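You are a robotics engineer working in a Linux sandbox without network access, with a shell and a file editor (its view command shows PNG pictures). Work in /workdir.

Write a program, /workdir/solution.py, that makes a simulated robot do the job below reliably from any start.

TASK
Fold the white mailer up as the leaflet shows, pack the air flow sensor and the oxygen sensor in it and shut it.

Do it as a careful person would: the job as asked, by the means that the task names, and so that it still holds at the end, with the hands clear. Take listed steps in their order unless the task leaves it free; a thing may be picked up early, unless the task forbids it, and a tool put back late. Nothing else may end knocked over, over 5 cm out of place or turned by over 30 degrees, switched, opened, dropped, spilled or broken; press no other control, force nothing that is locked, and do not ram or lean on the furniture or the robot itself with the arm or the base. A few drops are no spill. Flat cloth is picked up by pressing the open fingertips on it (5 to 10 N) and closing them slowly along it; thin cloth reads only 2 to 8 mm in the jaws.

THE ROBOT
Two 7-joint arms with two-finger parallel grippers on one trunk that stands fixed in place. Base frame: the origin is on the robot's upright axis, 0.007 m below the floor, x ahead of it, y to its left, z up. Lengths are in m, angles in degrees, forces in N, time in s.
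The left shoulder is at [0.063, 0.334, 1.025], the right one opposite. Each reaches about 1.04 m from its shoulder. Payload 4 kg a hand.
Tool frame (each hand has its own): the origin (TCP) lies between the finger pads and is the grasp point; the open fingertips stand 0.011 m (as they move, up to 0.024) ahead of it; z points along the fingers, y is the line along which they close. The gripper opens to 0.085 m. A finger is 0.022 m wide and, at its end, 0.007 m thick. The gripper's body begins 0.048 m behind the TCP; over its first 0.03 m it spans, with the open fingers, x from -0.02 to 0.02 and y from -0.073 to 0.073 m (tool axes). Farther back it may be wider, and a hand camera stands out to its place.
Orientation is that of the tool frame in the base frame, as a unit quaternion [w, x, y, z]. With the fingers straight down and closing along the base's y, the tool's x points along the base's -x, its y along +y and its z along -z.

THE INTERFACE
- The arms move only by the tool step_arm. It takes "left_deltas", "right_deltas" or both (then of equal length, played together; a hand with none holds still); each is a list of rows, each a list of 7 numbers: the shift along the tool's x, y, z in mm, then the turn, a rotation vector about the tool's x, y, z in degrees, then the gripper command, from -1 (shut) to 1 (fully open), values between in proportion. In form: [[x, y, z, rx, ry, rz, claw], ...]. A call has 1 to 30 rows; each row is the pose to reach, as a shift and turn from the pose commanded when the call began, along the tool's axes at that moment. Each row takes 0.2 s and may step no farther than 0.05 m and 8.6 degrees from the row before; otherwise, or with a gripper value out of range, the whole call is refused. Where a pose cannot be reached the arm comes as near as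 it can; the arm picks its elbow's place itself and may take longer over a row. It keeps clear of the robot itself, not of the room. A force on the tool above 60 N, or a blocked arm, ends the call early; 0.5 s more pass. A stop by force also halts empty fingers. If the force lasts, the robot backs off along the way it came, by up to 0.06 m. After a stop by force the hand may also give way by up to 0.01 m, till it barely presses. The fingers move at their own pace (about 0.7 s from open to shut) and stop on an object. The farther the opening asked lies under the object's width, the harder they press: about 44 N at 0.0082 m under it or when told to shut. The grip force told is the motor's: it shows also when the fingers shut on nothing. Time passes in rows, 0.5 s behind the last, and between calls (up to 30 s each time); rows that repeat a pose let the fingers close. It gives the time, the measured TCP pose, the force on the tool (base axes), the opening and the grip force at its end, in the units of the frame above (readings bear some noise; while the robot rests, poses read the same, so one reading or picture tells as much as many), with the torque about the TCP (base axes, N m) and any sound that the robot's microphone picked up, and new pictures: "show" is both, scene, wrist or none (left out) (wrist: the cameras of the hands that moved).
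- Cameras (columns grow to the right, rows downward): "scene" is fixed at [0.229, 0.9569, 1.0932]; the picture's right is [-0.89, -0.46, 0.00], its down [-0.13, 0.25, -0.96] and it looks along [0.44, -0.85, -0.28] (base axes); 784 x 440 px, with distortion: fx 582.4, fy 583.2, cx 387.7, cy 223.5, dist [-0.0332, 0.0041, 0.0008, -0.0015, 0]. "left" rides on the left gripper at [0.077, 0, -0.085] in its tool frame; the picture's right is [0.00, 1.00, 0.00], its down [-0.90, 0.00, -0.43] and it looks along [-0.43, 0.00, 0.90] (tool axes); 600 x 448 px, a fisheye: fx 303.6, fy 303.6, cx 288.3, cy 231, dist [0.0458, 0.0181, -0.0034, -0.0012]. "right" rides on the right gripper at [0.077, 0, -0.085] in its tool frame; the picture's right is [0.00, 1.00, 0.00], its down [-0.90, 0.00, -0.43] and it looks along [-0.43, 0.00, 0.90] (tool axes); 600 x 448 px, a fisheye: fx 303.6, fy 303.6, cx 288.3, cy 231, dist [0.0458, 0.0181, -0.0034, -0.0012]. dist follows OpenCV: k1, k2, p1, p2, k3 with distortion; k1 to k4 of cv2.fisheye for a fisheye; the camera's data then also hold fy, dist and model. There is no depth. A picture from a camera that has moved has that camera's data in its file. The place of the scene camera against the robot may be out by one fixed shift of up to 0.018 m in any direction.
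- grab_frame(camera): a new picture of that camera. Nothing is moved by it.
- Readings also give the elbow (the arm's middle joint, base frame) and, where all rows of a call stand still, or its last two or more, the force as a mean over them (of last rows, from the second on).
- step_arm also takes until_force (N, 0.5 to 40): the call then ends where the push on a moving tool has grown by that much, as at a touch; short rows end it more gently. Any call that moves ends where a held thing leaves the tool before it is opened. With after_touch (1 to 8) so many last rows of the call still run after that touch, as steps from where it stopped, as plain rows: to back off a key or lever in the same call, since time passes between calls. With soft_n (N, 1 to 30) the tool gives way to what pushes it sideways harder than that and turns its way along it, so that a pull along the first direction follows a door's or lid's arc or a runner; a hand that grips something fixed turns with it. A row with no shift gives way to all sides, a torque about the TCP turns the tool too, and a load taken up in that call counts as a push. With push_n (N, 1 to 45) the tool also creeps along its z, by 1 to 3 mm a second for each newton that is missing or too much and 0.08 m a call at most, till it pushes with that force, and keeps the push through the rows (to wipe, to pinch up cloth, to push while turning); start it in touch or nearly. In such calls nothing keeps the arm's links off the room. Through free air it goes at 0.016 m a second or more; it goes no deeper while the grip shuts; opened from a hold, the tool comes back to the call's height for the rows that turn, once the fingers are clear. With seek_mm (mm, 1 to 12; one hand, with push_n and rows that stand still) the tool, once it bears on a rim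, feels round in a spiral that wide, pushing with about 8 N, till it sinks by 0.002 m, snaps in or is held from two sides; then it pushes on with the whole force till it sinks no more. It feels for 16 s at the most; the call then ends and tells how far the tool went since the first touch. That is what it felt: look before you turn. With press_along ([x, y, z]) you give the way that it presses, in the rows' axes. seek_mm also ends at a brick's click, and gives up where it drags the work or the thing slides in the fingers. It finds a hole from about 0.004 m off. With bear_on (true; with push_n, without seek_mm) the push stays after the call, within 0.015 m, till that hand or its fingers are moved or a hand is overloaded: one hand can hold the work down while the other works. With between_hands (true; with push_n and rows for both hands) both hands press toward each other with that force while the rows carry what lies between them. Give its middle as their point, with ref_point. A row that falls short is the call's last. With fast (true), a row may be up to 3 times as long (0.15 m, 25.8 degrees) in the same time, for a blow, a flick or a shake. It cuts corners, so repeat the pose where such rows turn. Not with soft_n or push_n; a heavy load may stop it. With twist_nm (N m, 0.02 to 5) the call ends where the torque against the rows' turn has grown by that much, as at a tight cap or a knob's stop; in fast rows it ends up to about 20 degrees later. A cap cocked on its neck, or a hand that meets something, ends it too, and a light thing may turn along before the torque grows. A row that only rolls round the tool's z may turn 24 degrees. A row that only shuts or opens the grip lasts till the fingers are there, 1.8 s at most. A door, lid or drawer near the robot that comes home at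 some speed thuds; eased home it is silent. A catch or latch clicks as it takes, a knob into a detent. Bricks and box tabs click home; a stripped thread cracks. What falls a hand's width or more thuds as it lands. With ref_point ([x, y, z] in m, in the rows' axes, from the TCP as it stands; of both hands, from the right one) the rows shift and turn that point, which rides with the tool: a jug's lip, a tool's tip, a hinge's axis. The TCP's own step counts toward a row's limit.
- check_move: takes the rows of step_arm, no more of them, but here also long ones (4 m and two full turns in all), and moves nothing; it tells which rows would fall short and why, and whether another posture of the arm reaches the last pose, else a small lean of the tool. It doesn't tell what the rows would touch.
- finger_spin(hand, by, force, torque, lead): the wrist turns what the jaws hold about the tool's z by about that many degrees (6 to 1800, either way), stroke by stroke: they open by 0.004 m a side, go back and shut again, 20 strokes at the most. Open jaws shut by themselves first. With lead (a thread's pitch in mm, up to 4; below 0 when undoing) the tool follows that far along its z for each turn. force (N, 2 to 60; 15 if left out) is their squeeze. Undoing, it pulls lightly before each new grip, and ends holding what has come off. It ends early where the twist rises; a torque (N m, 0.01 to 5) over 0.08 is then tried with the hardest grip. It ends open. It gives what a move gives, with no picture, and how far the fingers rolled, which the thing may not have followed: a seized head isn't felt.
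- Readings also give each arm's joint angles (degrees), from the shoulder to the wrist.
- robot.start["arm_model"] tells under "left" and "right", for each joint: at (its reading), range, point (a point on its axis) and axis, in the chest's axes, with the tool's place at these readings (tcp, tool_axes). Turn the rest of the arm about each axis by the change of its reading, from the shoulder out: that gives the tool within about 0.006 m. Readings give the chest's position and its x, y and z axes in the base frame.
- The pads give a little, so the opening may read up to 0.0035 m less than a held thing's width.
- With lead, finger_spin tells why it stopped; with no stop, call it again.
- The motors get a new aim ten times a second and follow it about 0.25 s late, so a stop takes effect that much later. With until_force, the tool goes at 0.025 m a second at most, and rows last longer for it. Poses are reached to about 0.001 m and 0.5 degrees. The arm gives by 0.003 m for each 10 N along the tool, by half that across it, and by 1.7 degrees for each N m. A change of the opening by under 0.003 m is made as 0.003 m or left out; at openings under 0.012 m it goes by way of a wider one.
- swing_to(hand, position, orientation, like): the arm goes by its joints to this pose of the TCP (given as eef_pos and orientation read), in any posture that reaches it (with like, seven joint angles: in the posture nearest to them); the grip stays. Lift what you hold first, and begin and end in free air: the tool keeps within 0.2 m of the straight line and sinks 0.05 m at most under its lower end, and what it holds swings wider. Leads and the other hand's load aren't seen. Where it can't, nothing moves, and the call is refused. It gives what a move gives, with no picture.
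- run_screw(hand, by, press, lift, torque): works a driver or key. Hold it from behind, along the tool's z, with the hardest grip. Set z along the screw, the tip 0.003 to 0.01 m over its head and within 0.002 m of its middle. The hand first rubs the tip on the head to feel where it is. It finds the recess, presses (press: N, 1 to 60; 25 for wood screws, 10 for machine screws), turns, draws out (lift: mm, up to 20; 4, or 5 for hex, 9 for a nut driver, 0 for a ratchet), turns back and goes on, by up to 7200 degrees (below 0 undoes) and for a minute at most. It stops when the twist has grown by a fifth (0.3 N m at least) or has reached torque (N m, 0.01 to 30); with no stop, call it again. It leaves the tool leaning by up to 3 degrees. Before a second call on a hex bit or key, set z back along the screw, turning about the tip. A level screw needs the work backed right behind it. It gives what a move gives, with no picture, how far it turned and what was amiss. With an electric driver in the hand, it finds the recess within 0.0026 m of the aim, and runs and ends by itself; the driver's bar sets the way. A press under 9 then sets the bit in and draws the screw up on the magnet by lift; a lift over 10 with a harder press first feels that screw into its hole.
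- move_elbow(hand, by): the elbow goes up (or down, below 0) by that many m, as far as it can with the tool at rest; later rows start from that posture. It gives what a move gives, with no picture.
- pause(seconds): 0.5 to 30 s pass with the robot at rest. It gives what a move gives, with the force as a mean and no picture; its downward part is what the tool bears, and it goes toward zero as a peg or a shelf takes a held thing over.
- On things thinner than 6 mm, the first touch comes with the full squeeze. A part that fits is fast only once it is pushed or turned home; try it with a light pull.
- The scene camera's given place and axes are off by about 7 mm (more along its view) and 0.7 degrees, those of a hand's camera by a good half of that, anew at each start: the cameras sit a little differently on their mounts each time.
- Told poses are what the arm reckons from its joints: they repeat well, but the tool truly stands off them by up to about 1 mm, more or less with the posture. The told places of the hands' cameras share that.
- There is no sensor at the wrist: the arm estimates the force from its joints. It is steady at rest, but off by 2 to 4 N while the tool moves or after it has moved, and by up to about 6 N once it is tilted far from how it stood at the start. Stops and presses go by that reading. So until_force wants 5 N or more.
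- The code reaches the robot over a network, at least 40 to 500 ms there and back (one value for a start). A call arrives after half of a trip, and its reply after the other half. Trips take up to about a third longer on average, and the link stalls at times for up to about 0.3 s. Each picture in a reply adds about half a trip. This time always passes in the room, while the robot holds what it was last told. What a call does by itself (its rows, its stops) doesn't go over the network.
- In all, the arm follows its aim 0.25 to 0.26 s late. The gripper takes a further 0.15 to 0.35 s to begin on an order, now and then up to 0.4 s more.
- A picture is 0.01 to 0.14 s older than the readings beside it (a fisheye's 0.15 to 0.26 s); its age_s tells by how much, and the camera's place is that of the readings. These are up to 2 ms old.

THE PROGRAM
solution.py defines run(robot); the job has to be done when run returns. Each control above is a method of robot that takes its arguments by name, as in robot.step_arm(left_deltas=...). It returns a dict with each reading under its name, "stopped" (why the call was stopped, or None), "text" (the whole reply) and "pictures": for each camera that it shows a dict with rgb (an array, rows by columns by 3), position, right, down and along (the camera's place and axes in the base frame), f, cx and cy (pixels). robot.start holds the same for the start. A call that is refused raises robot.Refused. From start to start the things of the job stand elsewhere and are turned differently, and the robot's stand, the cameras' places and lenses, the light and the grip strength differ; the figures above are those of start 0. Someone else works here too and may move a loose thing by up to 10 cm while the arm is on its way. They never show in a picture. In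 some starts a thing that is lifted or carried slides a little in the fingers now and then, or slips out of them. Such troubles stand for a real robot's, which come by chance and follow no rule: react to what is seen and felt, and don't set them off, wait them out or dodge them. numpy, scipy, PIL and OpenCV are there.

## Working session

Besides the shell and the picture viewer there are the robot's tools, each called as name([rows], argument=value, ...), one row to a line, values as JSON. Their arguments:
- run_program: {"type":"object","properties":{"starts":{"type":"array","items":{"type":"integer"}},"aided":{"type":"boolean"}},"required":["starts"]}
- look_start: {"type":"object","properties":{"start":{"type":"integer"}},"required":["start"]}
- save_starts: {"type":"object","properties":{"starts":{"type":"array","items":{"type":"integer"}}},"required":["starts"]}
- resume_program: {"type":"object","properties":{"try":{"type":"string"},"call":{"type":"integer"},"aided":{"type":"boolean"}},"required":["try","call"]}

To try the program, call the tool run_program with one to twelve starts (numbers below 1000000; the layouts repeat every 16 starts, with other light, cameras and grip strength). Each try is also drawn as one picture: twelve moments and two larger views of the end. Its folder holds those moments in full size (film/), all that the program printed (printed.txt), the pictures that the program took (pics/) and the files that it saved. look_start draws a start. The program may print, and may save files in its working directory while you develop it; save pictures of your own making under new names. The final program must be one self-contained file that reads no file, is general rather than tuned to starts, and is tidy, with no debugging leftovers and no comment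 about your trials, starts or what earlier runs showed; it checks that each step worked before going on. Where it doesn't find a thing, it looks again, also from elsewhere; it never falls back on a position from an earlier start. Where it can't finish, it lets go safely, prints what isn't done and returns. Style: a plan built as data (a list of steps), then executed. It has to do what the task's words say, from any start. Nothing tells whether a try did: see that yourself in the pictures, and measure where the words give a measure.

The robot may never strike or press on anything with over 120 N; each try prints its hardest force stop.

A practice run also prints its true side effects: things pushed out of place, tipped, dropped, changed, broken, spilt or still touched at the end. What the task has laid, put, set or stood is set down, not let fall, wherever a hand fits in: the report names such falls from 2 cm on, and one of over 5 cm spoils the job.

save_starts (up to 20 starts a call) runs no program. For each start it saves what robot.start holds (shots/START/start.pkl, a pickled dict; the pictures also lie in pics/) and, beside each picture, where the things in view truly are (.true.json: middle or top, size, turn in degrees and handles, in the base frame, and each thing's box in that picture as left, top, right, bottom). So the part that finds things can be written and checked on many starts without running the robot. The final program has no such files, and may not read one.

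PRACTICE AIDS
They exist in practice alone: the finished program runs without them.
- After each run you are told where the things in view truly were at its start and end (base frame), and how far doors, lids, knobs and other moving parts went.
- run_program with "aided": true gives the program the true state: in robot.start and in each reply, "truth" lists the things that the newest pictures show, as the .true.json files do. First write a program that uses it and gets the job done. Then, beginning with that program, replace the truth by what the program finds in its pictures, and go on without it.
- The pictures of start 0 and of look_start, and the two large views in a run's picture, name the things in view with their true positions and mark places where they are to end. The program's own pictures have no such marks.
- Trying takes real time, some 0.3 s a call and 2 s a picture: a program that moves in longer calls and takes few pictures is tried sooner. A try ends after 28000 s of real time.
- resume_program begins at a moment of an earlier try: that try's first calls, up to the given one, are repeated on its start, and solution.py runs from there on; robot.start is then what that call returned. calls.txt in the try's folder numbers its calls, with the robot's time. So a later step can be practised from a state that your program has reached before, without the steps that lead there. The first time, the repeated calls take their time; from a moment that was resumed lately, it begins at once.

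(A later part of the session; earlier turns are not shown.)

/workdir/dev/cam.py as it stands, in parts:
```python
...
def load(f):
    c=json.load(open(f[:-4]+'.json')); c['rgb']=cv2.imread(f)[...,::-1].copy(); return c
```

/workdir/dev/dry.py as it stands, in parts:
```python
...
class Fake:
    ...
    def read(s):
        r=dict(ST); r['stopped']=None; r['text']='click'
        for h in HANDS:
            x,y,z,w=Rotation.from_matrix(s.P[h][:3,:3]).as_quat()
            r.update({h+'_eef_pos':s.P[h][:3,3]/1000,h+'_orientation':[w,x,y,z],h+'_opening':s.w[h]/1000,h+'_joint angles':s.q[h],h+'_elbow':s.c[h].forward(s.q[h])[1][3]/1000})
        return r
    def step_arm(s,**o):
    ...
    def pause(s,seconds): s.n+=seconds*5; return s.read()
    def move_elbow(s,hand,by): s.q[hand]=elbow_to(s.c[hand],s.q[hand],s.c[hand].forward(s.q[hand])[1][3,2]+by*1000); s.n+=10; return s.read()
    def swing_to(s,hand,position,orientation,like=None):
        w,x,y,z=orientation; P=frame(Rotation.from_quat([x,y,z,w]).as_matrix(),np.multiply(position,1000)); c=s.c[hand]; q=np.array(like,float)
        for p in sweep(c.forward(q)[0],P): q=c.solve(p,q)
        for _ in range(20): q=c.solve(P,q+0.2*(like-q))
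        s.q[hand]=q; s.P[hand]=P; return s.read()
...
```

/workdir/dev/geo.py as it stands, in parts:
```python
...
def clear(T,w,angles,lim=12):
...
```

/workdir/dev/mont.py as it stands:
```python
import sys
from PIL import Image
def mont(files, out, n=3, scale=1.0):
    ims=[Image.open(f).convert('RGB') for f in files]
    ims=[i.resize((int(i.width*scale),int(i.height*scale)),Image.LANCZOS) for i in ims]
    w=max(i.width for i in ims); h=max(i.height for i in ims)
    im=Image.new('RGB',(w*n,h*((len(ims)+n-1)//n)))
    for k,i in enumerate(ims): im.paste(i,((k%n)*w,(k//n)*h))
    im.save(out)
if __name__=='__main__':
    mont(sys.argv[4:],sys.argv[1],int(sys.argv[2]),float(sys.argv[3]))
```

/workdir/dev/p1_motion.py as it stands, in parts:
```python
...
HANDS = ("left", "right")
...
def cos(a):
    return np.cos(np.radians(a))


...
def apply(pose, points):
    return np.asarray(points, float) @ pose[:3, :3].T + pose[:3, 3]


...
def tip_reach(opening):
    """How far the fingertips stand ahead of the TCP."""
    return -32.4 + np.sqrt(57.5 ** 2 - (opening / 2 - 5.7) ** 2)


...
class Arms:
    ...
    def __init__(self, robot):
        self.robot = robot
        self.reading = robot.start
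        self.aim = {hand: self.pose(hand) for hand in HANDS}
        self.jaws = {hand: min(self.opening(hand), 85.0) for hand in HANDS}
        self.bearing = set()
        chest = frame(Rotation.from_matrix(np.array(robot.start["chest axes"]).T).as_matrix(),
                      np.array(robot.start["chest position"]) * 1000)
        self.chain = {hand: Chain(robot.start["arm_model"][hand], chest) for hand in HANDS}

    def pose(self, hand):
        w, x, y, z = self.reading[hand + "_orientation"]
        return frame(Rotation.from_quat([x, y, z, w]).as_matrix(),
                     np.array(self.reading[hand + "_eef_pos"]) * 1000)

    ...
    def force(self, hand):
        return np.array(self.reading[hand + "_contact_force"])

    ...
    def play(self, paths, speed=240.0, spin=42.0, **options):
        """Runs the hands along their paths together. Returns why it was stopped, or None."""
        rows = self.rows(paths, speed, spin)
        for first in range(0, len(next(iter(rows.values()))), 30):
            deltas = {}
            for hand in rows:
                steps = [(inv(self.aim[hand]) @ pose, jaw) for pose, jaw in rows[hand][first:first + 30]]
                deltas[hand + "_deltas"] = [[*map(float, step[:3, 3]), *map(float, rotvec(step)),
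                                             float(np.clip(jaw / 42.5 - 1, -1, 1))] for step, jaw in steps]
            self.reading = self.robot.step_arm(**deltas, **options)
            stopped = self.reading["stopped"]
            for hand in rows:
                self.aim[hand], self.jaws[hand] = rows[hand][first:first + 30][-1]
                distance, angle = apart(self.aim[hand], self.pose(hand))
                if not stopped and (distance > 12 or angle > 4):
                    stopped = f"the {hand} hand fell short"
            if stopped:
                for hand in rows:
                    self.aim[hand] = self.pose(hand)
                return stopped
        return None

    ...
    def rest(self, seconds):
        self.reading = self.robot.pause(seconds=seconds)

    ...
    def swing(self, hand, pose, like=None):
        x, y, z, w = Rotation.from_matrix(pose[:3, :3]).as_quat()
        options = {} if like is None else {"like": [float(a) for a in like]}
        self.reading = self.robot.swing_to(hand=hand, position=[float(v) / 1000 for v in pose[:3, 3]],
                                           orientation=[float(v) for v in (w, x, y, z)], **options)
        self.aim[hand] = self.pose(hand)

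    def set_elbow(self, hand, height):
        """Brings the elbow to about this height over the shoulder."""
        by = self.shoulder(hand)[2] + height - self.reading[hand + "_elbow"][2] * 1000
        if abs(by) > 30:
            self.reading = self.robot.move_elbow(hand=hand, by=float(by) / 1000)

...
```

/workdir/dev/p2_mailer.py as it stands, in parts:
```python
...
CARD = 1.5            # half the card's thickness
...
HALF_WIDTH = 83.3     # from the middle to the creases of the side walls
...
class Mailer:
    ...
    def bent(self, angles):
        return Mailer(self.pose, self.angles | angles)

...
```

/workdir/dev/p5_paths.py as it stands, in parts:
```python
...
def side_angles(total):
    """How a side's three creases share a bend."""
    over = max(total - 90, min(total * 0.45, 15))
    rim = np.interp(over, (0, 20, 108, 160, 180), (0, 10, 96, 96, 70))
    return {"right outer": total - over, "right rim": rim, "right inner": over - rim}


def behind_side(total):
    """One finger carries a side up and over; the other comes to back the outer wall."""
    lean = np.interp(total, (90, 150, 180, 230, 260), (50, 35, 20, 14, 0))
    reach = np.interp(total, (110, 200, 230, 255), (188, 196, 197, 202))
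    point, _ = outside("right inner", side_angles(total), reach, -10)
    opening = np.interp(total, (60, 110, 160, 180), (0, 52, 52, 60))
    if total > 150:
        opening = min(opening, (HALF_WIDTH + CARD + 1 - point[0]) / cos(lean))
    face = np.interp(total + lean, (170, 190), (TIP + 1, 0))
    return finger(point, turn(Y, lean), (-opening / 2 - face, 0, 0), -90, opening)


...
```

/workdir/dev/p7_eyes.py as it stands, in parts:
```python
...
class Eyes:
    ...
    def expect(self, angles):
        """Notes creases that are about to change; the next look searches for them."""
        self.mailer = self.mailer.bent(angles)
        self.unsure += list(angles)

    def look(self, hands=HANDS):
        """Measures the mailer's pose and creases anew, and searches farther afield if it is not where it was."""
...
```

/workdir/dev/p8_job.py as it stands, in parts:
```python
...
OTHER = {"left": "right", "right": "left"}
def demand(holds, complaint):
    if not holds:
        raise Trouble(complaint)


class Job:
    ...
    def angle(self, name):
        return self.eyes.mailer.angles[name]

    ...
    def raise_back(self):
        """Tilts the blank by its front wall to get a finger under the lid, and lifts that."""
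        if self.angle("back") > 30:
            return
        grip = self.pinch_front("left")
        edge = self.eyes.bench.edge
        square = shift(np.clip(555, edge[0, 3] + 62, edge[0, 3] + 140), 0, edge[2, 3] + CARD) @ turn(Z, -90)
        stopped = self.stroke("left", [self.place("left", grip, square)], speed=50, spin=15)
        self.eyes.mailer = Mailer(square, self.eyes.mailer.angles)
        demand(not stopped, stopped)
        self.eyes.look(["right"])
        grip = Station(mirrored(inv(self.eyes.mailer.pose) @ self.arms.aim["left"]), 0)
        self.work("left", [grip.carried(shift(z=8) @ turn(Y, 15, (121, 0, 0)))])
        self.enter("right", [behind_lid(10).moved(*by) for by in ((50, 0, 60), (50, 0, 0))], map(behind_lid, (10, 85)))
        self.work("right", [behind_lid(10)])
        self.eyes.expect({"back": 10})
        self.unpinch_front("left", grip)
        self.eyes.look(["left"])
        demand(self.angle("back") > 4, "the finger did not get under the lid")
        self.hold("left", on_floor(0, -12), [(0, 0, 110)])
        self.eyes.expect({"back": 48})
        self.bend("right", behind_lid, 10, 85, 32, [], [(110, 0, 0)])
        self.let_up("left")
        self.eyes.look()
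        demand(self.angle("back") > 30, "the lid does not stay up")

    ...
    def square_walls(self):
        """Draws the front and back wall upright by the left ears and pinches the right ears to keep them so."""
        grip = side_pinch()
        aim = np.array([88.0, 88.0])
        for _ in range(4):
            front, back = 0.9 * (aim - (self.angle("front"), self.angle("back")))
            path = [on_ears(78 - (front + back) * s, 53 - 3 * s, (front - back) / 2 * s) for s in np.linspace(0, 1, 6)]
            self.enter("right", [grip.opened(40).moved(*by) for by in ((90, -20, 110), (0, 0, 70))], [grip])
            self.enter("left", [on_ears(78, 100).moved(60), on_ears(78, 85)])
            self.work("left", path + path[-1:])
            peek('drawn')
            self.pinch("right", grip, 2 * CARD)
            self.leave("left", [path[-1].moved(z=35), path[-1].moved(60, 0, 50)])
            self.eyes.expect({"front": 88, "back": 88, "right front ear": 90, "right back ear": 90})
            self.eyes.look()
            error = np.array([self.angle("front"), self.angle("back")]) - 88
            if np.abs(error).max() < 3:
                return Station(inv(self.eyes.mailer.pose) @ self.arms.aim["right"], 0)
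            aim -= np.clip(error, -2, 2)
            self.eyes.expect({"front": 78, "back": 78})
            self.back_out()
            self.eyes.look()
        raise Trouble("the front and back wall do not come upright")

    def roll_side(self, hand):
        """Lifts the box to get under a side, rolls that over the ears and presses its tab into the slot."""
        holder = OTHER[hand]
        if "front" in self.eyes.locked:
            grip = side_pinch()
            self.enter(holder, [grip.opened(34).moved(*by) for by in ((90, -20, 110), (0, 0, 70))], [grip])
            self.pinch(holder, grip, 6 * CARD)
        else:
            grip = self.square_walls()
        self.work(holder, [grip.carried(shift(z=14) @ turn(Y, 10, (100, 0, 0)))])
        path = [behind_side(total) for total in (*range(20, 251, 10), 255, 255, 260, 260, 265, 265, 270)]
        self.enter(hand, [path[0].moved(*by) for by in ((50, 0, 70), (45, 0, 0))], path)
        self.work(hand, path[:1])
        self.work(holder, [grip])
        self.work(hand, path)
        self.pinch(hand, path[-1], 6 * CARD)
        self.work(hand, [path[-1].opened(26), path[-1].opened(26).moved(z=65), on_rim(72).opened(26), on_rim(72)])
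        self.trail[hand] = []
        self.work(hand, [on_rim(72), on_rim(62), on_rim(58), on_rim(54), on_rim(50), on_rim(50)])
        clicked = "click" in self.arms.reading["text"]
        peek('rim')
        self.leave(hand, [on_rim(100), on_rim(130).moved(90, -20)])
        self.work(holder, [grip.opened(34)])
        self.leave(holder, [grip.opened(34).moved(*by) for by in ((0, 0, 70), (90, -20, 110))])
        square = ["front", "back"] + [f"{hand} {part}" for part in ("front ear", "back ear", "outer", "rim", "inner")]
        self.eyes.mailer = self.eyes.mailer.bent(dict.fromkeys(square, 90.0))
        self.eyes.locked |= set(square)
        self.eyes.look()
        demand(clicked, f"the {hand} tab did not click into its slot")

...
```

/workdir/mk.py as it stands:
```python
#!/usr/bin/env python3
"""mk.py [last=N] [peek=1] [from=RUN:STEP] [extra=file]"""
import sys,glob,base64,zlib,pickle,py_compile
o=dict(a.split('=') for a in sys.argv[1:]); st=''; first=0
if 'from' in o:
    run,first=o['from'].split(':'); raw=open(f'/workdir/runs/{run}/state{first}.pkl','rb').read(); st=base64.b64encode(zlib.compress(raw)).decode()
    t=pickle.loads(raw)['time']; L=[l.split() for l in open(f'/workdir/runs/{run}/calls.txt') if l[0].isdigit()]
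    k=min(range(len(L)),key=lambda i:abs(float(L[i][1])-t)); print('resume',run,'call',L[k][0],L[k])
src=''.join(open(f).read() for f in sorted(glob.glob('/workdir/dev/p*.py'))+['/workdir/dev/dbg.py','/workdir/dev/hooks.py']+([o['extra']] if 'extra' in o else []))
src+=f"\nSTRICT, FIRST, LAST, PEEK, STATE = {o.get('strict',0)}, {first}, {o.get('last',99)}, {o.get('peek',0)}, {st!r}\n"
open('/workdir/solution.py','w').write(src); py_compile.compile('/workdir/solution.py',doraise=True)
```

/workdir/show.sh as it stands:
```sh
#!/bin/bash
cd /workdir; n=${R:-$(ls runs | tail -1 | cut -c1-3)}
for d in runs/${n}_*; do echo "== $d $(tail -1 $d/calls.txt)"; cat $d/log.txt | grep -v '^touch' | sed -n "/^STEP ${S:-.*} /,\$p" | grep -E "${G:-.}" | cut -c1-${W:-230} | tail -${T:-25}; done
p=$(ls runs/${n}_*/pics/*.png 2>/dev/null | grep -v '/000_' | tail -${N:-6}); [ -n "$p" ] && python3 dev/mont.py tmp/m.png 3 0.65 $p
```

resume_program(try="031_start11", call=86, aided=true)

```text
start 11: the program ran to its end; ended at 248 s after 54 calls; force stops 0; side effects: return box right dust is still touched; picture: runs/033_start11/film.png
truly, at the start (base frame, m): white mailer middle [0.566, 0.042, 0.743], turned 68.0 degrees; air flow sensor middle [0.637, -0.221, 0.75], turned 104.0 degrees; white mailer inside top [0.562, 0.044, 0.744], turned 68.0 degrees; oxygen sensor middle [0.591, 0.412, 0.752], turned -102.0 degrees; white mailer right lid wing middle [0.454, 0.189, 0.743], turned to 0.0 degrees (shut 90.0, open 0.0); white mailer right back ear middle [0.532, 0.167, 0.743], turned to 0.0 degrees (shut 90.0, open 0.0); white mailer right wall top middle [0.621, 0.176, 0.743], turned to -0.0 degrees (shut 90.0, open 0.0); white mailer right inner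 wall middle [0.633, 0.205, 0.743], turned to -0.0 degrees (shut 90.0, open 0.0); white mailer right outer wall middle [0.609, 0.146, 0.743], turned to -0.0 degrees (shut 90.0, open 0.0); white mailer lid middle [0.418, 0.103, 0.743], turned to -0.0 degrees (shut 90.0, open 0.0); white mailer back wall middle [0.491, 0.073, 0.743], turned to -0.0 degrees (shut 90.0, open 0.0); white mailer tuck flap middle [0.349, 0.132, 0.743], turned to -0.0 degrees (shut 90.0, open 0.0); white mailer right front ear middle [0.678, 0.107, 0.743], turned to -0.0 degrees (shut 90.0, open 0.0); white mailer left lid wing middle [0.383, 0.017, 0.743], turned to 0.0 degrees (shut 90.0, open 0.0); white mailer left back ear middle [0.454, -0.022, 0.743], turned to 0.0 degrees (shut 90.0, open 0.0); white mailer front wall middle [0.64, 0.012, 0.743], turned to 0.0 degrees (shut 90.0, open 0.0)
truly, at the end (base frame, m): white mailer middle [0.553, -0.002, 0.759], turned -90.0 degrees; air flow sensor middle [0.693, -0.354, 0.75], turned 101.0 degrees; white mailer inside top [0.557, -0.002, 0.761], turned -90.0 degrees; oxygen sensor middle [0.591, 0.412, 0.752], turned -102.0 degrees; white mailer right lid wing middle [0.705, -0.095, 0.809], turned to 2.4 degrees (shut 90.0, open 0.0); white mailer tuck flap middle [0.777, -0.002, 0.83], turned to 0.0 degrees (shut 90.0, open 0.0); white mailer lid middle [0.705, -0.002, 0.806], turned to 0.4 degrees (shut 90.0, open 0.0); white mailer right back ear middle [0.629, -0.105, 0.784], turned to 0.2 degrees (shut 90.0, open 0.0); white mailer left inner wall middle [0.553, 0.174, 0.759], turned to 1.3 degrees (shut 90.0, open 0.0); white mailer back wall middle [0.63, -0.002, 0.782], turned to 1.6 degrees (shut 90.0, open 0.0); white mailer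 left wall top middle [0.553, 0.142, 0.757], turned to 1.2 degrees (shut 90.0, open 0.0); white mailer left lid wing middle [0.706, 0.091, 0.805], turned to 0.3 degrees (shut 90.0, open 0.0); white mailer left outer wall middle [0.553, 0.11, 0.757], turned to 1.1 degrees (shut 90.0, open 0.0); white mailer left back ear middle [0.629, 0.1, 0.78], turned to 0.3 degrees (shut 90.0, open 0.0); white mailer left front ear middle [0.491, 0.1, 0.767], turned to -0.4 degrees (shut 90.0, open 0.0); leaflet middle [1.0, -0.052, 0.874], turned -89.0 degrees
truly, parts that move: white mailer right lid wing turns from 90 (shut) to 0 (open) degrees: 0 at the start, 0 to 2.7 on the way, 2.4 at the end; white mailer right back ear turns from 90 (shut) to 0 (open) degrees: 0 at the start, 0 to 0.2 on the way, 0.2 at the end; white mailer right wall top turns from 90 (shut) to 0 (open) degrees: -0 at the start, -0 to 0.4 on the way, 0.4 at the end; white mailer right inner wall turns from 90 (shut) to 0 (open) degrees: -0 at the start, -0 to -0 on the way, 0 at the end; white mailer right outer wall turns from 90 (shut) to 0 (open) degrees: -0 at the start, -0 to 0.1 on the way, 0.1 at the end; white mailer lid turns from 90 (shut) to 0 (open) degrees: -0 at the start, -0 to 0.4 on the way, 0.4 at the end; white mailer back wall turns from 90 (shut) to 0 (open) degrees: -0 at the start, -0 to 1.6 on the way, 1.6 at the end; white mailer tuck flap turns from 90 (shut) to 0 (open) degrees: -0 at the start, -0 to -0 on the way, 0 at the end
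Trouble in the step 'raise the lid off the bench': the mailer does not look as it should
```

```bash
cd /workdir && T=60 ./show.sh
```

```text
== runs/033_start11 140 247.9 s grab_frame
STEP 7 sight the cameras in t=158.9
  calib True [ 3.1  3.7 10.5][-0.4  0.4  0.2] [ 2.6  2.7 -0.2][-0.1 -0.3  0. ] #4 box [510.4  32.8 743. ] -83.4 
STEP 8 fold the front wall t=177.5
hold -0.45696644958843535
  peek bent #5 t=204.0 L[-0.7  1.6 37.2] R[-0.9  1.2  3.3] box [509.9  32.  742.9] -83.2 t0 F=134
  look 554/564 #6 box [510.6  32.7 743. ] -83.4 err [ 0.8  0.7 -0. ] -0.3 F=79?
STEP 9 raise the lid off the bench t=221.7
  look 206/208 #7 box [553.8  -0.5 743. ] -89.7 err [ 0.1 -0.5  0. ] -0.0 F=79
  peek TROUBLE the mailer does not look as it should #9 t=246.2 L[-1.6  1.2  0.3] R[ 0.1  1.4 -0.7] box [549.3  -1.3 779.5] -90.6 t16 B=2 Lo=1 Lt=1 Li=1 wR=2
FAILED look:1096 <g:1701 <raise_back:1425 <attempt:1619 (s, *a, **o); after(s, x); return x\n  File "solution.py", line 1096, in look\n    raise Trouble("the mailer does not look as it should")\n<run_path>.Trouble: the mailer does
[-52  73 -79  90  18  55  77] [-15  91 -70  43  21  51  79] [85.1, 0.0]
box [549.3  -1.3 779.5] -90.6 t16 B=2 Lo=1 Lt=1 Li=1 wR=2
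```

View /workdir/tmp/m.png

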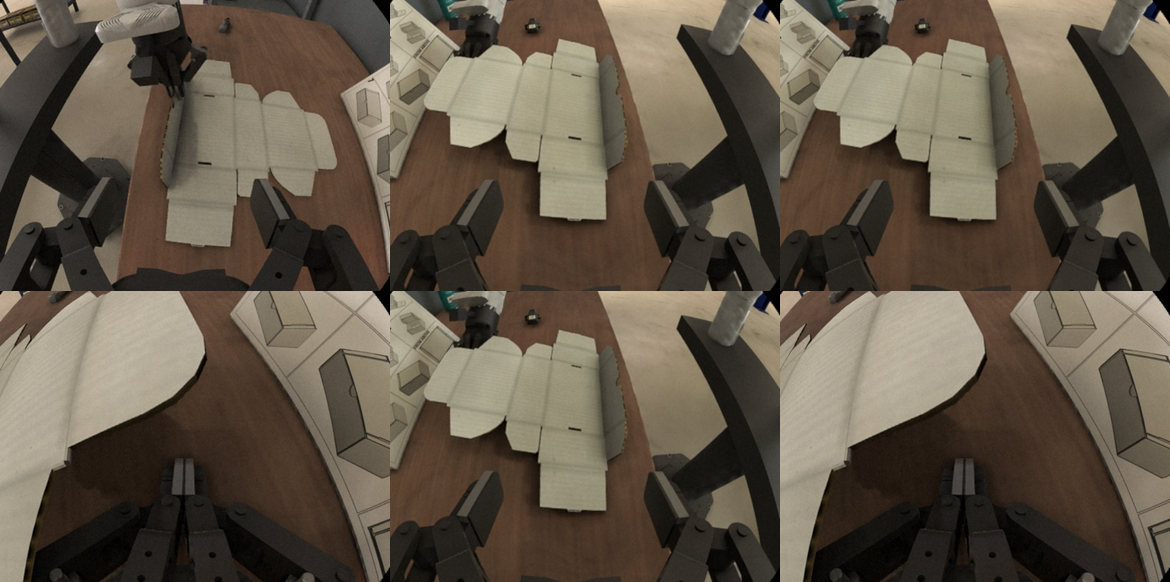

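```bash
cd /workdir && cut -c1-220 dev/old/e_lid.py
```

```text
def run(robot):
    j = Job(robot); a = j.arms; R, L = 'right', 'left'
    a.jaws[L] = 0; P = j.local(L)
    tilt = shift(z=8) @ turn(Y, -12, (-121, 0, 0)); tilt = np.diag([-1.,1,1,1]) @ tilt @ np.diag([-1.,1,1,1])
    j.work(L, [tilt @ P], show='both'); say('tilt', a); log({k: v.get('centre') for k, v in tr(a.reading).items() if 'lid' in k or 'tuck' in k})
    p0 = behind_lid(10)
    j.go(R, shift(50, 0, 60) @ p0, shift(50, 0, 0) @ p0, then=[p0, behind_lid(90), behind_lid(138)]); j.work(R, [p0], show='scene'); say('under', a)
    j.work(L, [P, (P, 30)]); j.go(L, shift(0, -12, 55) @ P); say('let go', a); j.survey()
    j.hold(L, on_floor(0, -12), 85); say('bear', a)
    j.steps('lid', R, [behind_lid(an) for an in (20, 30, 45, 60, 75, 85)]); rest(a, 3)
    j.work(R, [behind_lid(an) for an in (70, 55, 42)]); say('eased', a)
    j.rise(L, 90); j.survey(); j.hold(L, on_side(), 60); say('bear', a)
    j.work(R, [behind_lid(an) for an in range(50, 121, 10)]); say('lid', a)
    j.steps('lid', R, [behind_lid(an) for an in (130, 136, 141)]); rest(a, 8); say('held', a)
    j.work(R, [behind_lid(an) for an in range(130, 59, -10)]); say('free', a)
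    j.go(R, shift(110, 0, 0) @ j.local(R), show='both')
```

```bash
cd /workdir && python3 - <<'E'
s=open('dev/p8_job.py').read()
s=s.replace('''        self.eyes.expect({"back": 10})
''','').replace('''        self.eyes.look(["left"])
        demand(self.angle("back") > 4, "the finger did not get under the lid")
''','')
open('dev/p8_job.py','w').write(s)
E
./mk.py strict=6 peek=1 from=033_start11:9
```

```text
resume 033_start11 call 120 ['120', '221.7', 's', 'pause']
```

resume_program(try="033_start11", call=120, aided=true)

```text
start 11: the program ran to its end; ended at 489 s after 140 calls; force stops 0; side effects: return box right front ear is still touched; return box right back ear is still touched; return box left inner is still touched; return box left side is still touched; picture: runs/034_start11/film.png
truly, at the start (base frame, m): white mailer middle [0.566, 0.042, 0.743], turned 68.0 degrees; air flow sensor middle [0.637, -0.221, 0.75], turned 104.0 degrees; white mailer inside top [0.562, 0.044, 0.744], turned 68.0 degrees; oxygen sensor middle [0.591, 0.412, 0.752], turned -102.0 degrees; white mailer right lid wing middle [0.454, 0.189, 0.743], turned to 0.0 degrees (shut 90.0, open 0.0); white mailer right back ear middle [0.532, 0.167, 0.743], turned to 0.0 degrees (shut 90.0, open 0.0); white mailer right wall top middle [0.621, 0.176, 0.743], turned to -0.0 degrees (shut 90.0, open 0.0); white mailer right inner wall middle [0.633, 0.205, 0.743], turned to -0.0 degrees (shut 90.0, open 0.0); white mailer right outer wall middle [0.609, 0.146, 0.743], turned to -0.0 degrees (shut 90.0, open 0.0); white mailer lid middle [0.418, 0.103, 0.743], turned to -0.0 degrees (shut 90.0, open 0.0); white mailer back wall middle [0.491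, 0.073, 0.743], turned to -0.0 degrees (shut 90.0, open 0.0); white mailer tuck flap middle [0.349, 0.132, 0.743], turned to -0.0 degrees (shut 90.0, open 0.0); white mailer right front ear middle [0.678, 0.107, 0.743], turned to -0.0 degrees (shut 90.0, open 0.0); white mailer left lid wing middle [0.383, 0.017, 0.743], turned to 0.0 degrees (shut 90.0, open 0.0); white mailer left back ear middle [0.454, -0.022, 0.743], turned to 0.0 degrees (shut 90.0, open 0.0); white mailer front wall middle [0.64, 0.012, 0.743], turned to 0.0 degrees (shut 90.0, open 0.0)
truly, at the end (base frame, m): white mailer middle [0.555, -0.007, 0.743], turned -91.0 degrees; air flow sensor middle [0.693, -0.354, 0.75], turned 101.0 degrees; white mailer inside top [0.559, -0.007, 0.744], turned -91.0 degrees; oxygen sensor middle [0.591, 0.412, 0.752], turned -102.0 degrees; white mailer left wall top middle [0.556, 0.073, 0.8], turned to 94.0 degrees (shut 90.0, open 0.0); white mailer left outer wall middle [0.556, 0.076, 0.772], turned to 90.4 degrees (shut 90.0, open 0.0); white mailer left inner wall middle [0.556, 0.07, 0.772], turned to 86.5 degrees (shut 90.0, open 0.0); white mailer left front ear middle [0.527, 0.074, 0.771], turned to 90.0 degrees (shut 90.0, open 0.0); white mailer right front ear middle [0.525, -0.085, 0.771], turned to 92.0 degrees (shut 90.0, open 0.0); white mailer right back ear middle [0.583, -0.086, 0.77], turned to 92.0 degrees (shut 90.0, open 0.0); white mailer right outer wall middle [0.554, -0.119, 0.743], turned to 0.9 degrees (shut 90.0, open 0.0); white mailer right wall top middle [0.553, -0.151, 0.744], turned to 0.6 degrees (shut 90.0, open 0.0); white mailer left lid wing middle [0.606, 0.086, 0.851], turned to 0.7 degrees (shut 90.0, open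 0.0); white mailer right lid wing middle [0.604, -0.1, 0.851], turned to -1.0 degrees (shut 90.0, open 0.0); white mailer front wall middle [0.503, -0.006, 0.771], turned to 88.9 degrees (shut 90.0, open 0.0); white mailer back wall middle [0.606, -0.007, 0.772], turned to 90.6 degrees (shut 90.0, open 0.0)
truly, parts that move: white mailer right lid wing turns from 90 (shut) to 0 (open) degrees: 0 at the start, -1.2 to 11.5 on the way, -1 at the end; white mailer right back ear turns from 90 (shut) to 0 (open) degrees: 0 at the start, -1.4 to 141.6 on the way, 92 at the end; white mailer right wall top turns from 90 (shut) to 0 (open) degrees: -0 at the start, -0.2 to 0.6 on the way, 0.6 at the end; white mailer right inner wall turns from 90 (shut) to 0 (open) degrees: -0 at the start, -0 to 0.4 on the way, 0.4 at the end; white mailer right outer wall turns from 90 (shut) to 0 (open) degrees: -0 at the start, -0 to 1.9 on the way, 0.9 at the end; white mailer lid turns from 90 (shut) to 0 (open) degrees: -0 at the start, -0 to 10.2 on the way, 1 at the end; white mailer back wall turns from 90 (shut) to 0 (open) degrees: -0 at the start, -0 to 90.6 on the way, 90.6 at the end; white mailer tuck flap turns from 90 (shut) to 0 (open) degrees: -0 at the start, -0 to 0.5 on the way, 0.5 at the end
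Trouble in the step 'roll the left side over its ears': the left hand fell short
```

```bash
cd /workdir && T=60 ./show.sh
```

```text
== runs/034_start11 260 488.4 s grab_frame
STEP 9 raise the lid off the bench t=221.7
  look 205/208 #1 box [553.7  -0.1 743. ] -89.6 err [ 0.3 -0.2  0. ] 0.1 F=79
hold 2.159280355812143
  peek bent #2 t=261.6 L[ 2.2  0.5 36.5] R[-0.3  1.2  0. ] box [553.   -1.1 742.7] -90.1 t0 F=79 B=81 Lo=1 Lt=1 lid=9 wR=-1
  look 537/558 #3 box [554.1  -0.9 743. ] -90.4 err [1.1 0.4 0.1] -0.4 F=78? B=42?
STEP 10 fold the back wall t=275.4
hold -0.8739672215594965
  peek bent #4 t=300.5 L[-2.3  1.3 36.9] R[-0.1  1.5  1.8] box [552.8  -1.2 742.9] -90.1 t0 F=79 eLB=-2 lid=10 wR=-1
    step_arm 309.6 stopped in row 4 (left hand): the held thing left the tool; the commanded pose is now the measured one
  look 521/543 #5 box [553.9  -1.1 743. ] -90.4 err [ 1.2  0.2 -0. ] -0.2 F=79? B=78?
STEP 11 fold the right ears in t=313.1
hold -0.8739672215594965
  peek bent #6 t=333.9 L[-4.3  1.8 38.3] R[ 0.5  1.  -1.2] box [552.7  -1.3 743. ] -90.2 t0 B=70 eLB=-1 eRB=142 wR=-1
  look 274/297 #7 box [552.9  -1.7 743. ] -90.2 err [ 0.3 -0.3  0. ] 0.1 F=79 B=70 eRB=83?
  peek bent #8 t=356.1 L[-4.3  2.  38.3] R[ 0.5  0.2 -2. ] box [552.7  -1.3 742.9] -90.2 t0 F=74 B=70 eRF=142 eLB=-1 eRB=83
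  look 306/331 #9 box [553.   -1.4 743. ] -90.2 err [ 0.3 -0.1  0.1] -0.0 F=73 B=69 eRF=84 eRB=83?
    step_arm 363.9 stopped in row 4 (left hand): the held thing left the tool; the commanded pose is now the measured one
  look 552/595 #10 box [553.5  -1.1 743. ] -90.4 err [ 0.8  0.2 -0. ] -0.2 F=73? B=70? eLB=-3(-1) eRF=83 eRB=83
STEP 12 fold the left ears in t=367.5
hold -0.7739672215594737
  peek bent #11 t=388.8 L[-4.1  2.1 -0.4] R[-1.3  1.2 37.7] box [552.8  -1.5 742.9] -90.3 t0 B=68 eRF=84 eLB=145 lid=1
  look 254/271 #12 box [553.9  -0.6 743. ] -90.4 err [1.1 0.7 0.1] -0.2 F=73 B=68 eLB=86? eRF=83 eRB=83
  peek bent #13 t=410.1 L[-1.3  1.8  1.8] R[-1.5  1.2 37.8] box [552.7  -1.2 742.9] -90.2 t0 F=71 B=68 eLF=144 eRF=84 eLB=86 eRB=83
  look 287/305 #14 box [554.   -0.4 743. ] -90.4 err [1.2 0.8 0.1] -0.1 F=70 B=68 eLF=86? eLB=86 Li=3(+2) eRF=85(+2) eRB=82
    step_arm 417.1 stopped in row 4 (right hand): the held thing left the tool; the commanded pose is now the measured one
  look 593/643 #15 box [553.8  -1.2 743. ] -90.4 err [ 1.1  0.1 -0. ] -0.2 F=70? B=68? eLF=85 eLB=85(-1) eRF=83 eRB=83
STEP 13 roll the left side over its ears t=421.0
  peek drawn #16 t=431.9 L[-2.8 -0.7  5.4] R[ 1.3  0.4 -0.8] box [552.8  -1.1 742.7] -90.1 t0 F=81 B=86 eLF=82 eRF=84 eLB=88 eRB=83 lid=1 wR=-1
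  look 362/417 #17 box [553.9  -0.5 743. ] -90.4 err [1.1 0.6 0.3] -0.2 F=81 B=86 eLF=83(+2) eLB=85 Li=3? eRF=95(+5) eRB=-10(-100)
  look 512/596 #18 box [553.8  -1.  743. ] -90.5 err [1.  0.3 0. ] -0.3 F=79? B=79? eLF=82 eLB=84(-1) eRF=84 eRB=-10(-93)
  peek drawn #19 t=460.8 L[-3.4 -0.3  9.3] R[ 0.5  1.9 -0.3] box [552.9  -1.1 742.6] -90.1 t0 F=89 B=91 eLF=83 eRF=84 eLB=95 eRB=83 lid=1 wR=-1
  look 337/404 #20 box [554.6   0.1 743. ] -90.7 err [1.2 0.7 0.3] -0.1 F=89 B=91 eLF=81 eLB=85 eRF=90 eRB=95(+5) Rt=3(+3)
    pause 486.8 heard: click
  peek TROUBLE the left hand fell short #21 t=486.8 L[-2.  11.1 23. ] R[ 1.8 -5.2  2.4] box [555.   -6.6 742.6] -90.7 t0 F=89 eLF=90 eRF=92 eLB=90 eRB=92 Lo=90 Lt=94 Li=86 Ro=1 wL=1 wR=-1
FAILED demand:1111 <work:1160 <roll_side:1497 <attempt:1616 ("left the" in stopped, stopped)\n    ~~~~~~^^^^^^^^^^^^^^^^^^^^^^^^^^^^^^^^\n  File "solution.py", line 1111, in demand\n    raise Trouble(complaint)\n<run_path>.Trouble
[ -3  65 -63  83  60  67 112] [ -2  62 -59  90  68  61 102] [38.1, 3.1]
box [555.   -6.8 742.6] -90.8 t0 F=89 eLF=90 eRF=92 eLB=90 eRB=92 Lo=90 Lt=94 Li=86 Ro=1 wL=1 wR=-1
```

```bash
cd /workdir && grep -v paus runs/034*/joints.txt | tail -8; cat >> dev/vis.py <<'E'
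def moves(run):
    f=open(glob.glob(f'/workdir/runs/{run}*/moves.pkl')[0],'rb'); o=[]
    while True:
        try: o.append(pickle.load(f))
        except EOFError: return o
E
cut -c1-200 dev/old/e_side2.py; python3 dev/mont.py tmp/m.png 2 1 $(ls runs/034*/pics/*.png | tail -2)
```

```text
459.7 step roll_side/square_walls/work L8 [-46,105,-76,95,16,31,97] w58 f[-3,0,9]
464.8 step square_walls/pinch/work R6 [-2,62,-59,90,67,61,102] w3 f[-1,-2,3]
467.6 step roll_side/square_walls/leave L7 [-51,71,-76,88,14,56,81] w85 f[-2,3,0]
470.9 step roll_side/work R2 [-12,62,-65,96,68,53,104] w3 f[2,0,-3]
475.1 step roll_side/enter L14 [-54,96,-87,90,50,61,157] w0 f[-2,3,1]
476.3 step roll_side/work L3 [-50,95,-85,92,52,56,152] w0 f[-2,2,0]
478.1 step roll_side/work R2 [-2,62,-60,90,68,60,102] w3 f[2,-2,1]
485.7 step roll_side/work L30 [-4,65,-63,83,60,67,113] w37 f[-4,13,27]
def roll(j, h):
    a = j.arms
    j.work(h, [behind_side(t) for t in range(30, 251, 10)], show='wrist'); say('250', a)
    j.work(h, [behind_side(t) for t in (255, 255, 260, 260, 265, 265, 270)], show='wrist'); say(f'270 {a.opening(h)}', a)
    P, w = behind_side(270)
    j.work(h, [(P, 0)], show='wrist'); say(f'squeeze {a.opening(h)}', a)
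    return P
def run(robot):
    j = Job(robot); a = j.arms; R, L = 'right', 'left'; a.jaws[R] = 0; a.jaws[L] = 0
    P, w = behind_side(270)
    j.work(R, [(j.local(R), 30)]); j.rise(R, 70)
    h, o = R, L
    j.go(h, shift(170, 0, 40) @ j.local(h))
    j.work(o, [shift(z=14) @ turn(Y, 10, (100, 0, 0)) @ P], show='scene'); say('tilt', a)
    path = [behind_side(t) for t in range(20, 271, 10)]
    p0 = path[0][0]
    j.go(h, (shift(40, 0, 60) @ p0, 0), shift(40, 0, 0) @ p0, then=path); j.work(h, [p0], show='scene')
    j.work(o, [P]); say('down', a)
    P = roll(j, R)
    for h in (R, L):
        j.work(h, [(P, 26)], show='wrist'); say('open', a)
        j.rise(h, 65); j.work(h, [on_rim(72), on_rim(72), on_rim(72), on_rim(62)])
        j.steps('rim', h, [on_rim(z) for z in (54, 50)], show='wrist'); log(list(a.reading))
        j.work(h, [on_rim(130)], show='wrist'); say('done', a)
    robot.grab_frame(camera='scene')
```

View /workdir/tmp/m.png

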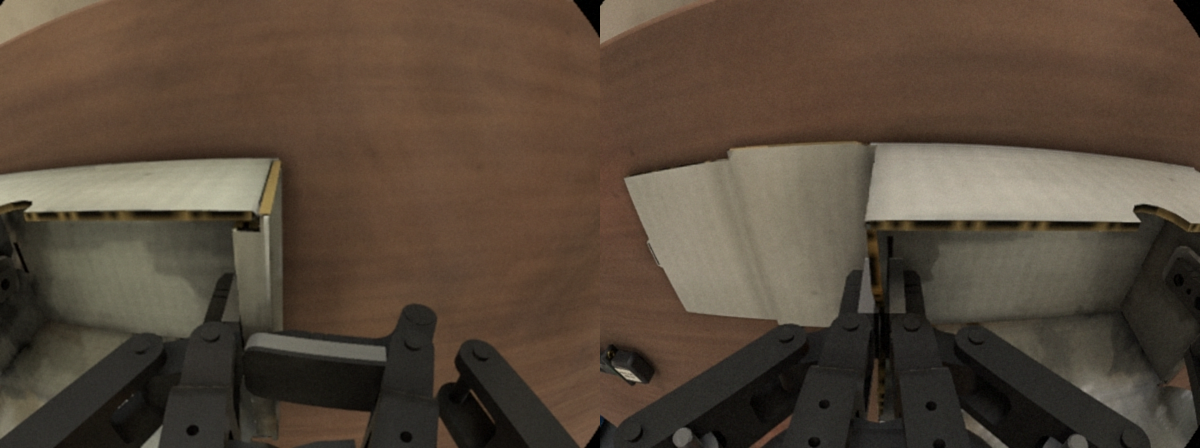

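```bash
cd /workdir && cat > tmp/t8.py <<'E'
exec(open('/workdir/dev/vis.py').read())
for t in list(range(60,251,10))+[260,270]:
    s=behind_side(t); w=s.opening; tips=apply(s.pose,[(0,k*w/2,tip_reach(w)) for k in (-1,1)])[:,[0,2]]
    A={'front':89,'back':89,**{f'{h} {k} ear':88 for h in HANDS for k in ('front','back')},**side_angles(t)}
    print(t,f'{w:.0f}',tips[tips[:,0].argsort()].ravel(),clear(s.pose,w,A,5))
E
python3 tmp/t8.py
```

```text
60 0 [154.   75.1 154.   75.1] right inner/pad+:-18
70 10 [139.1  85.4 145.8  77.4] right inner/pad+:-18
80 21 [122.6  92.9 136.   77. ] right inner/pad+:-17
90 31 [105.   97.5 125.1  73.6] right inner/pad+:-17
100 42 [ 87.2  99.2 115.3  68.5] right inner/pad+:-17
110 52 [ 74.7  98.  111.4  61.2] right inner/pad+:-1
120 52 [ 66.9  96.  105.3  60.8] right inner/pad+:-0
130 52 [59.5 92.5 99.4 59.1] right inner/pad+:-0
140 52 [50.8 89.3 92.1 57.6] right inner/pad+:-0
150 52 [42.8 84.6 85.4 54.8] right outer/pad-:1 right rim/pad-:4 right inner/pad+:-0
160 52 [36.5 78.2 81.5 52.2] right front ear/pad-:1 right outer/pad-:-8 right rim/pad-:1 right inner/pad+:-0
170 56 [32.9 69.9 83.6 46.3] right front ear/pad-:1 right outer/pad-:-12 right inner/pad+:0
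180 59 [30.7 61.  85.8 41. ] right front ear/pad-:3 right back ear/pad-:5 right outer/pad-:1 right inner/pad+:0
190 59 [30.1 51.7 85.8 32.8] right front ear/pad-:3 right back ear/pad-:5 right outer/pad-:1 right inner/pad+:0
200 57 [31.2 42.5 85.8 25.2] right front ear/pad-:3 right back ear/pad-:4 right outer/pad-:1 right inner/pad+:-0
210 54 [34.2 34.7 85.8 19.5] right front ear/pad-:3 right back ear/pad-:4 right outer/pad-:1 right inner/pad+:0
220 49 [38.6 27.4 85.8 14.6] right front ear/pad-:3 right back ear/pad-:4 right outer/pad-:1 right inner/pad+:0
230 43 [44.2 21.  85.8 10.6] right front ear/pad-:3 right back ear/pad-:4 right outer/pad-:1 right inner/pad+:0
240 36 [50.  14.2 85.8  8.3] right front ear/pad-:3 right back ear/pad-:4 right outer/pad-:1 right inner/pad+:-0
250 29 [57.2  8.3 85.8  6. ] right front ear/pad-:3 right back ear/pad-:4 right outer/pad-:1 right inner/pad+:0
260 20 [65.9  6.2 85.8  6.2] floor/pad+:5 right front ear/pad-:3 right front ear/spring-:5 right back ear/pad-:4 right outer/pad-:1 right outer/spring-:2 right rim/spring-:3 right inner/pad+:0
270 10 [75.6  6.6 85.8  6.6] right front ear/pad-:3 right front ear/spring-:5 right back ear/pad-:4 right outer/pad-:1 right outer/follower-:2 right rim/spring+:3 right inner/pad+:-0 right inner/spring+:1
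```

```bash
cd /workdir && python3 - <<'E'
s=open('dev/p5_paths.py').read()
s=s.replace('''    opening = np.interp(total, (60, 110, 160, 180), (0, 52, 52, 60))
    if total > 150:
        opening = min(opening, (HALF_WIDTH + CARD + 1 - point[0]) / cos(lean))
''','''    gap = np.interp(total, (100, 150, 195), (80, 16, 1))
    opening = min(np.interp(total, (50, 110), (0, 72)), abs(HALF_WIDTH + CARD + gap - point[0]) / cos(lean))
''')
open('dev/p5_paths.py','w').write(s)
s=open('dev/p1_motion.py').read()
s=s.replace('''                if not stopped and (distance > 12 or angle > 4):''','''                load = np.linalg.norm(self.force(hand))
                if not stopped and (distance > 10 + 0.8 * load or angle > 4 + 0.1 * load):''')
s=s.replace('''        self.bearing = set()
''','''        self.bearing = set()
        self.clicks = 0
''').replace('''    def pose(self, hand):''','''    def call(self, control, **arguments):
        self.reading = getattr(self.robot, control)(**arguments)
        self.clicks += "click" in self.reading["text"]

    def pose(self, hand):''')
import re
s=s.replace('self.reading = self.robot.step_arm(**deltas, **options)','self.call("step_arm", **deltas, **options)').replace('self.reading = self.robot.pause(seconds','self.call("pause", seconds').replace('self.reading = self.robot.move_elbow(hand','self.call("move_elbow", hand')
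s=s.replace('''self.reading = self.robot.swing_to(hand=hand, position=[float(v) / 1000 for v in pose[:3, 3]],
                                           orientation''','''self.call("swing_to", hand=hand, position=[float(v) / 1000 for v in pose[:3, 3]],
                  orientation''')
open('dev/p1_motion.py','w').write(s)
s=open('dev/p8_job.py').read()
s=s.replace('''            self.eyes.expect({"front": 88, "back": 88, "right front ear": 90, "right back ear": 90})
''','''            self.eyes.mailer = self.eyes.mailer.bent({"right front ear": 90, "right back ear": 90})
            self.eyes.expect({"front": 88, "back": 88})
''').replace('''        clicked = "click" in self.arms.reading["text"]
''','''        clicked = self.arms.clicks > clicks
''').replace('''        holder = OTHER[hand]
''','''        holder, clicks = OTHER[hand], self.arms.clicks
''').replace("(*range(20, 251, 10), 255,","(*range(20, 111, 10), 110, *range(110, 251, 10), 255,")
open('dev/p8_job.py','w').write(s)
E
python3 tmp/t8.py | cut -c1-60 | sed -n 5,16p; ./mk.py strict=6 peek=1 from=034_start11:13
```

```text
100 60 [ 87.2  99.2 127.7  55. ] right inner/pad+:-17
110 72 [ 74.7  98.  125.6  47.1] right inner/pad+:-1
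120 72 [ 66.9  96.  120.   47.3] right inner/pad+:-0
130 72 [ 59.5  92.5 114.7  46.2] right inner/pad+:-0
140 72 [ 50.8  89.3 107.9  45.4] right inner/pad+:-0
150 72 [ 42.8  84.6 101.8  43.3] right inner/pad+:-0
160 70 [36.5 78.2 97.5 43. ] right inner/pad+:-0
170 68 [32.9 69.9 94.1 41.4] right inner/pad+:0
180 64 [30.7 61.  90.8 39.2] right inner/pad+:0
190 61 [30.1 51.7 87.5 32.2] right front ear/pad-:5 right ou
200 57 [31.2 42.5 85.8 25.2] right front ear/pad-:3 right ba
210 54 [34.2 34.7 85.8 19.5] right front ear/pad-:3 right ba
resume 034_start11 call 220 ['220', '421.0', 's', 'pause']
```

resume_program(try="034_start11", call=220, aided=true)

```text
start 11: the program ran to its end; ended at 488 s after 40 calls; force stops 0; side effects: return box right front ear is still touched; return box left front ear is still touched; return box right back ear is still touched; return box left inner is still touched; picture: runs/035_start11/film.png
truly, at the start (base frame, m): white mailer middle [0.566, 0.042, 0.743], turned 68.0 degrees; air flow sensor middle [0.637, -0.221, 0.75], turned 104.0 degrees; white mailer inside top [0.562, 0.044, 0.744], turned 68.0 degrees; oxygen sensor middle [0.591, 0.412, 0.752], turned -102.0 degrees; white mailer right lid wing middle [0.454, 0.189, 0.743], turned to 0.0 degrees (shut 90.0, open 0.0); white mailer right back ear middle [0.532, 0.167, 0.743], turned to 0.0 degrees (shut 90.0, open 0.0); white mailer right wall top middle [0.621, 0.176, 0.743], turned to -0.0 degrees (shut 90.0, open 0.0); white mailer right inner wall middle [0.633, 0.205, 0.743], turned to -0.0 degrees (shut 90.0, open 0.0); white mailer right outer wall middle [0.609, 0.146, 0.743], turned to -0.0 degrees (shut 90.0, open 0.0);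 white mailer lid middle [0.418, 0.103, 0.743], turned to -0.0 degrees (shut 90.0, open 0.0); white mailer back wall middle [0.491, 0.073, 0.743], turned to -0.0 degrees (shut 90.0, open 0.0); white mailer tuck flap middle [0.349, 0.132, 0.743], turned to -0.0 degrees (shut 90.0, open 0.0); white mailer right front ear middle [0.678, 0.107, 0.743], turned to -0.0 degrees (shut 90.0, open 0.0); white mailer left lid wing middle [0.383, 0.017, 0.743], turned to 0.0 degrees (shut 90.0, open 0.0); white mailer left back ear middle [0.454, -0.022, 0.743], turned to 0.0 degrees (shut 90.0, open 0.0); white mailer front wall middle [0.64, 0.012, 0.743], turned to 0.0 degrees (shut 90.0, open 0.0)
truly, at the end (base frame, m): white mailer middle [0.553, 0.0, 0.743], turned -90.0 degrees; air flow sensor middle [0.693, -0.354, 0.75], turned 101.0 degrees; white mailer inside top [0.557, 0.0, 0.745], turned -90.0 degrees; oxygen sensor middle [0.591, 0.412, 0.752], turned -102.0 degrees; white mailer left front ear middle [0.522, 0.078, 0.771], turned to 92.4 degrees (shut 90.0, open 0.0); white mailer right front ear middle [0.523, -0.081, 0.772], turned to 89.3 degrees (shut 90.0, open 0.0); white mailer right back ear middle [0.583, -0.08, 0.772], turned to 89.1 degrees (shut 90.0, open 0.0); white mailer left back ear middle [0.582, 0.079, 0.771], turned to 92.5 degrees (shut 90.0, open 0.0); white mailer left inner wall middle [0.552, 0.11, 0.75], turned to 64.0 degrees (shut 90.0, open 0.0); white mailer right outer wall middle [0.554, -0.113, 0.744], turned to 0.9 degrees (shut 90.0, open 0.0); white mailer left outer wall middle [0.552, 0.112, 0.743], turned to 0.3 degrees (shut 90.0, open 0.0); white mailer left wall top middle [0.552, 0.139, 0.746], turned to 113.9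 degrees (shut 90.0, open 0.0); white mailer right wall top middle [0.554, -0.145, 0.745], turned to 0.5 degrees (shut 90.0, open 0.0); white mailer front wall middle [0.5, -0.001, 0.772], turned to 87.1 degrees (shut 90.0, open 0.0); white mailer right lid wing middle [0.607, -0.093, 0.852], turned to -1.0 degrees (shut 90.0, open 0.0); white mailer back wall middle [0.605, 0.0, 0.772], turned to 88.6 degrees (shut 90.0, open 0.0)
truly, parts that move: white mailer right lid wing turns from 90 (shut) to 0 (open) degrees: 0 at the start, -1.2 to 11.5 on the way, -1 at the end; white mailer right back ear turns from 90 (shut) to 0 (open) degrees: 0 at the start, -1.4 to 141.6 on the way, 89.1 at the end; white mailer right wall top turns from 90 (shut) to 0 (open) degrees: -0 at the start, -0.2 to 0.5 on the way, 0.5 at the end; white mailer right inner wall turns from 90 (shut) to 0 (open) degrees: -0 at the start, -0 to 0.3 on the way, 0.3 at the end; white mailer right outer wall turns from 90 (shut) to 0 (open) degrees: -0 at the start, -0 to 1.8 on the way, 0.9 at the end; white mailer lid turns from 90 (shut) to 0 (open) degrees: -0 at the start, -0 to 10.2 on the way, 1 at the end; white mailer back wall turns from 90 (shut) to 0 (open) degrees: -0 at the start, -0 to 88.6 on the way, 88.6 at the end; white mailer tuck flap turns from 90 (shut) to 0 (open) degrees: -0 at the start, -0 to 0.5 on the way, 0.5 at the end
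Trouble in the step 'roll the left side over its ears': the fingers did not get hold of the card
```

```bash
cd /workdir && T=60 ./show.sh
```

```text
== runs/035_start11 260 488.1 s grab_frame
STEP 13 roll the left side over its ears t=421.0
  peek drawn #1 t=431.4 L[-2.8 -0.8  4.8] R[ 1.8 -0.3 -0.3] box [552.9  -1.2 742.8] -90.1 t0 F=82 eLF=81 eRF=84 eLB=88 eRB=83 lid=1 wR=-1
  look 355/402 #2 box [553.7  -0.9 743. ] -90.4 err [1.  0.6 0.3] -0.1 F=81 B=86 eLF=82(+1) eLB=85 eRF=90 eRB=90
  look 549/592 #3 box [553.6  -1.4 743. ] -90.4 err [ 1.1 -0.   0. ] -0.2 F=79? B=79? eLF=81 eLB=84(-1) eRF=84 eRB=84(+1)
  peek drawn #4 t=459.3 L[-3.6  0.5  8.7] R[ 1.6  0.3 -1.9] box [552.7  -1.2 743.1] -90.1 t1 F=87 B=89 eLF=79 eRF=84 eLB=90 eRB=83 lid=1 wR=-1
  look 335/396 #5 box [554.3  -0.6 743. ] -90.8 err [ 1.2  1.  -0.2] -0.2 F=87 B=89 eLF=79(+1) eLB=85 eRF=90 eRB=90 Rt=3(+3)
    step_arm 481.8 stopped in row 30 (left hand): the held thing left the tool; the commanded pose is now the measured one
  peek TROUBLE the fingers did not get hold of the card #6 t=486.4 L[-0.7 -4.2  4.9] R[ 2.9  5.3 -2.3] box [552.8  -0.4 743. ] -89.6 t0 F=87 B=89 eLF=93 eRF=89 eLB=93 eRB=89 Lt=116 Li=62 Ro=1 wR=-1
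FAILED demand:1116 <pinch:1202 <roll_side:1504 <attempt:1622 ^^^^^^^^^^^^^^^^^^^^^^^^^^^^^^^^^^^^^^^^^^^^^^^^^^^^^^^^^^^^\n  File "solution.py", line 1116, in demand\n    raise Trouble(complaint)\n<run_path>.Trouble: the fingers d
[ -2  66 -61  83  60  67 112] [ -1  62 -59  90  68  61 102] [3.1, 3.1]
box [552.8  -0.5 743. ] -89.6 t0 F=87 B=89 eLF=92 eRF=89 eLB=92 eRB=89 Lt=114 Li=64 Ro=1 wR=-1
```

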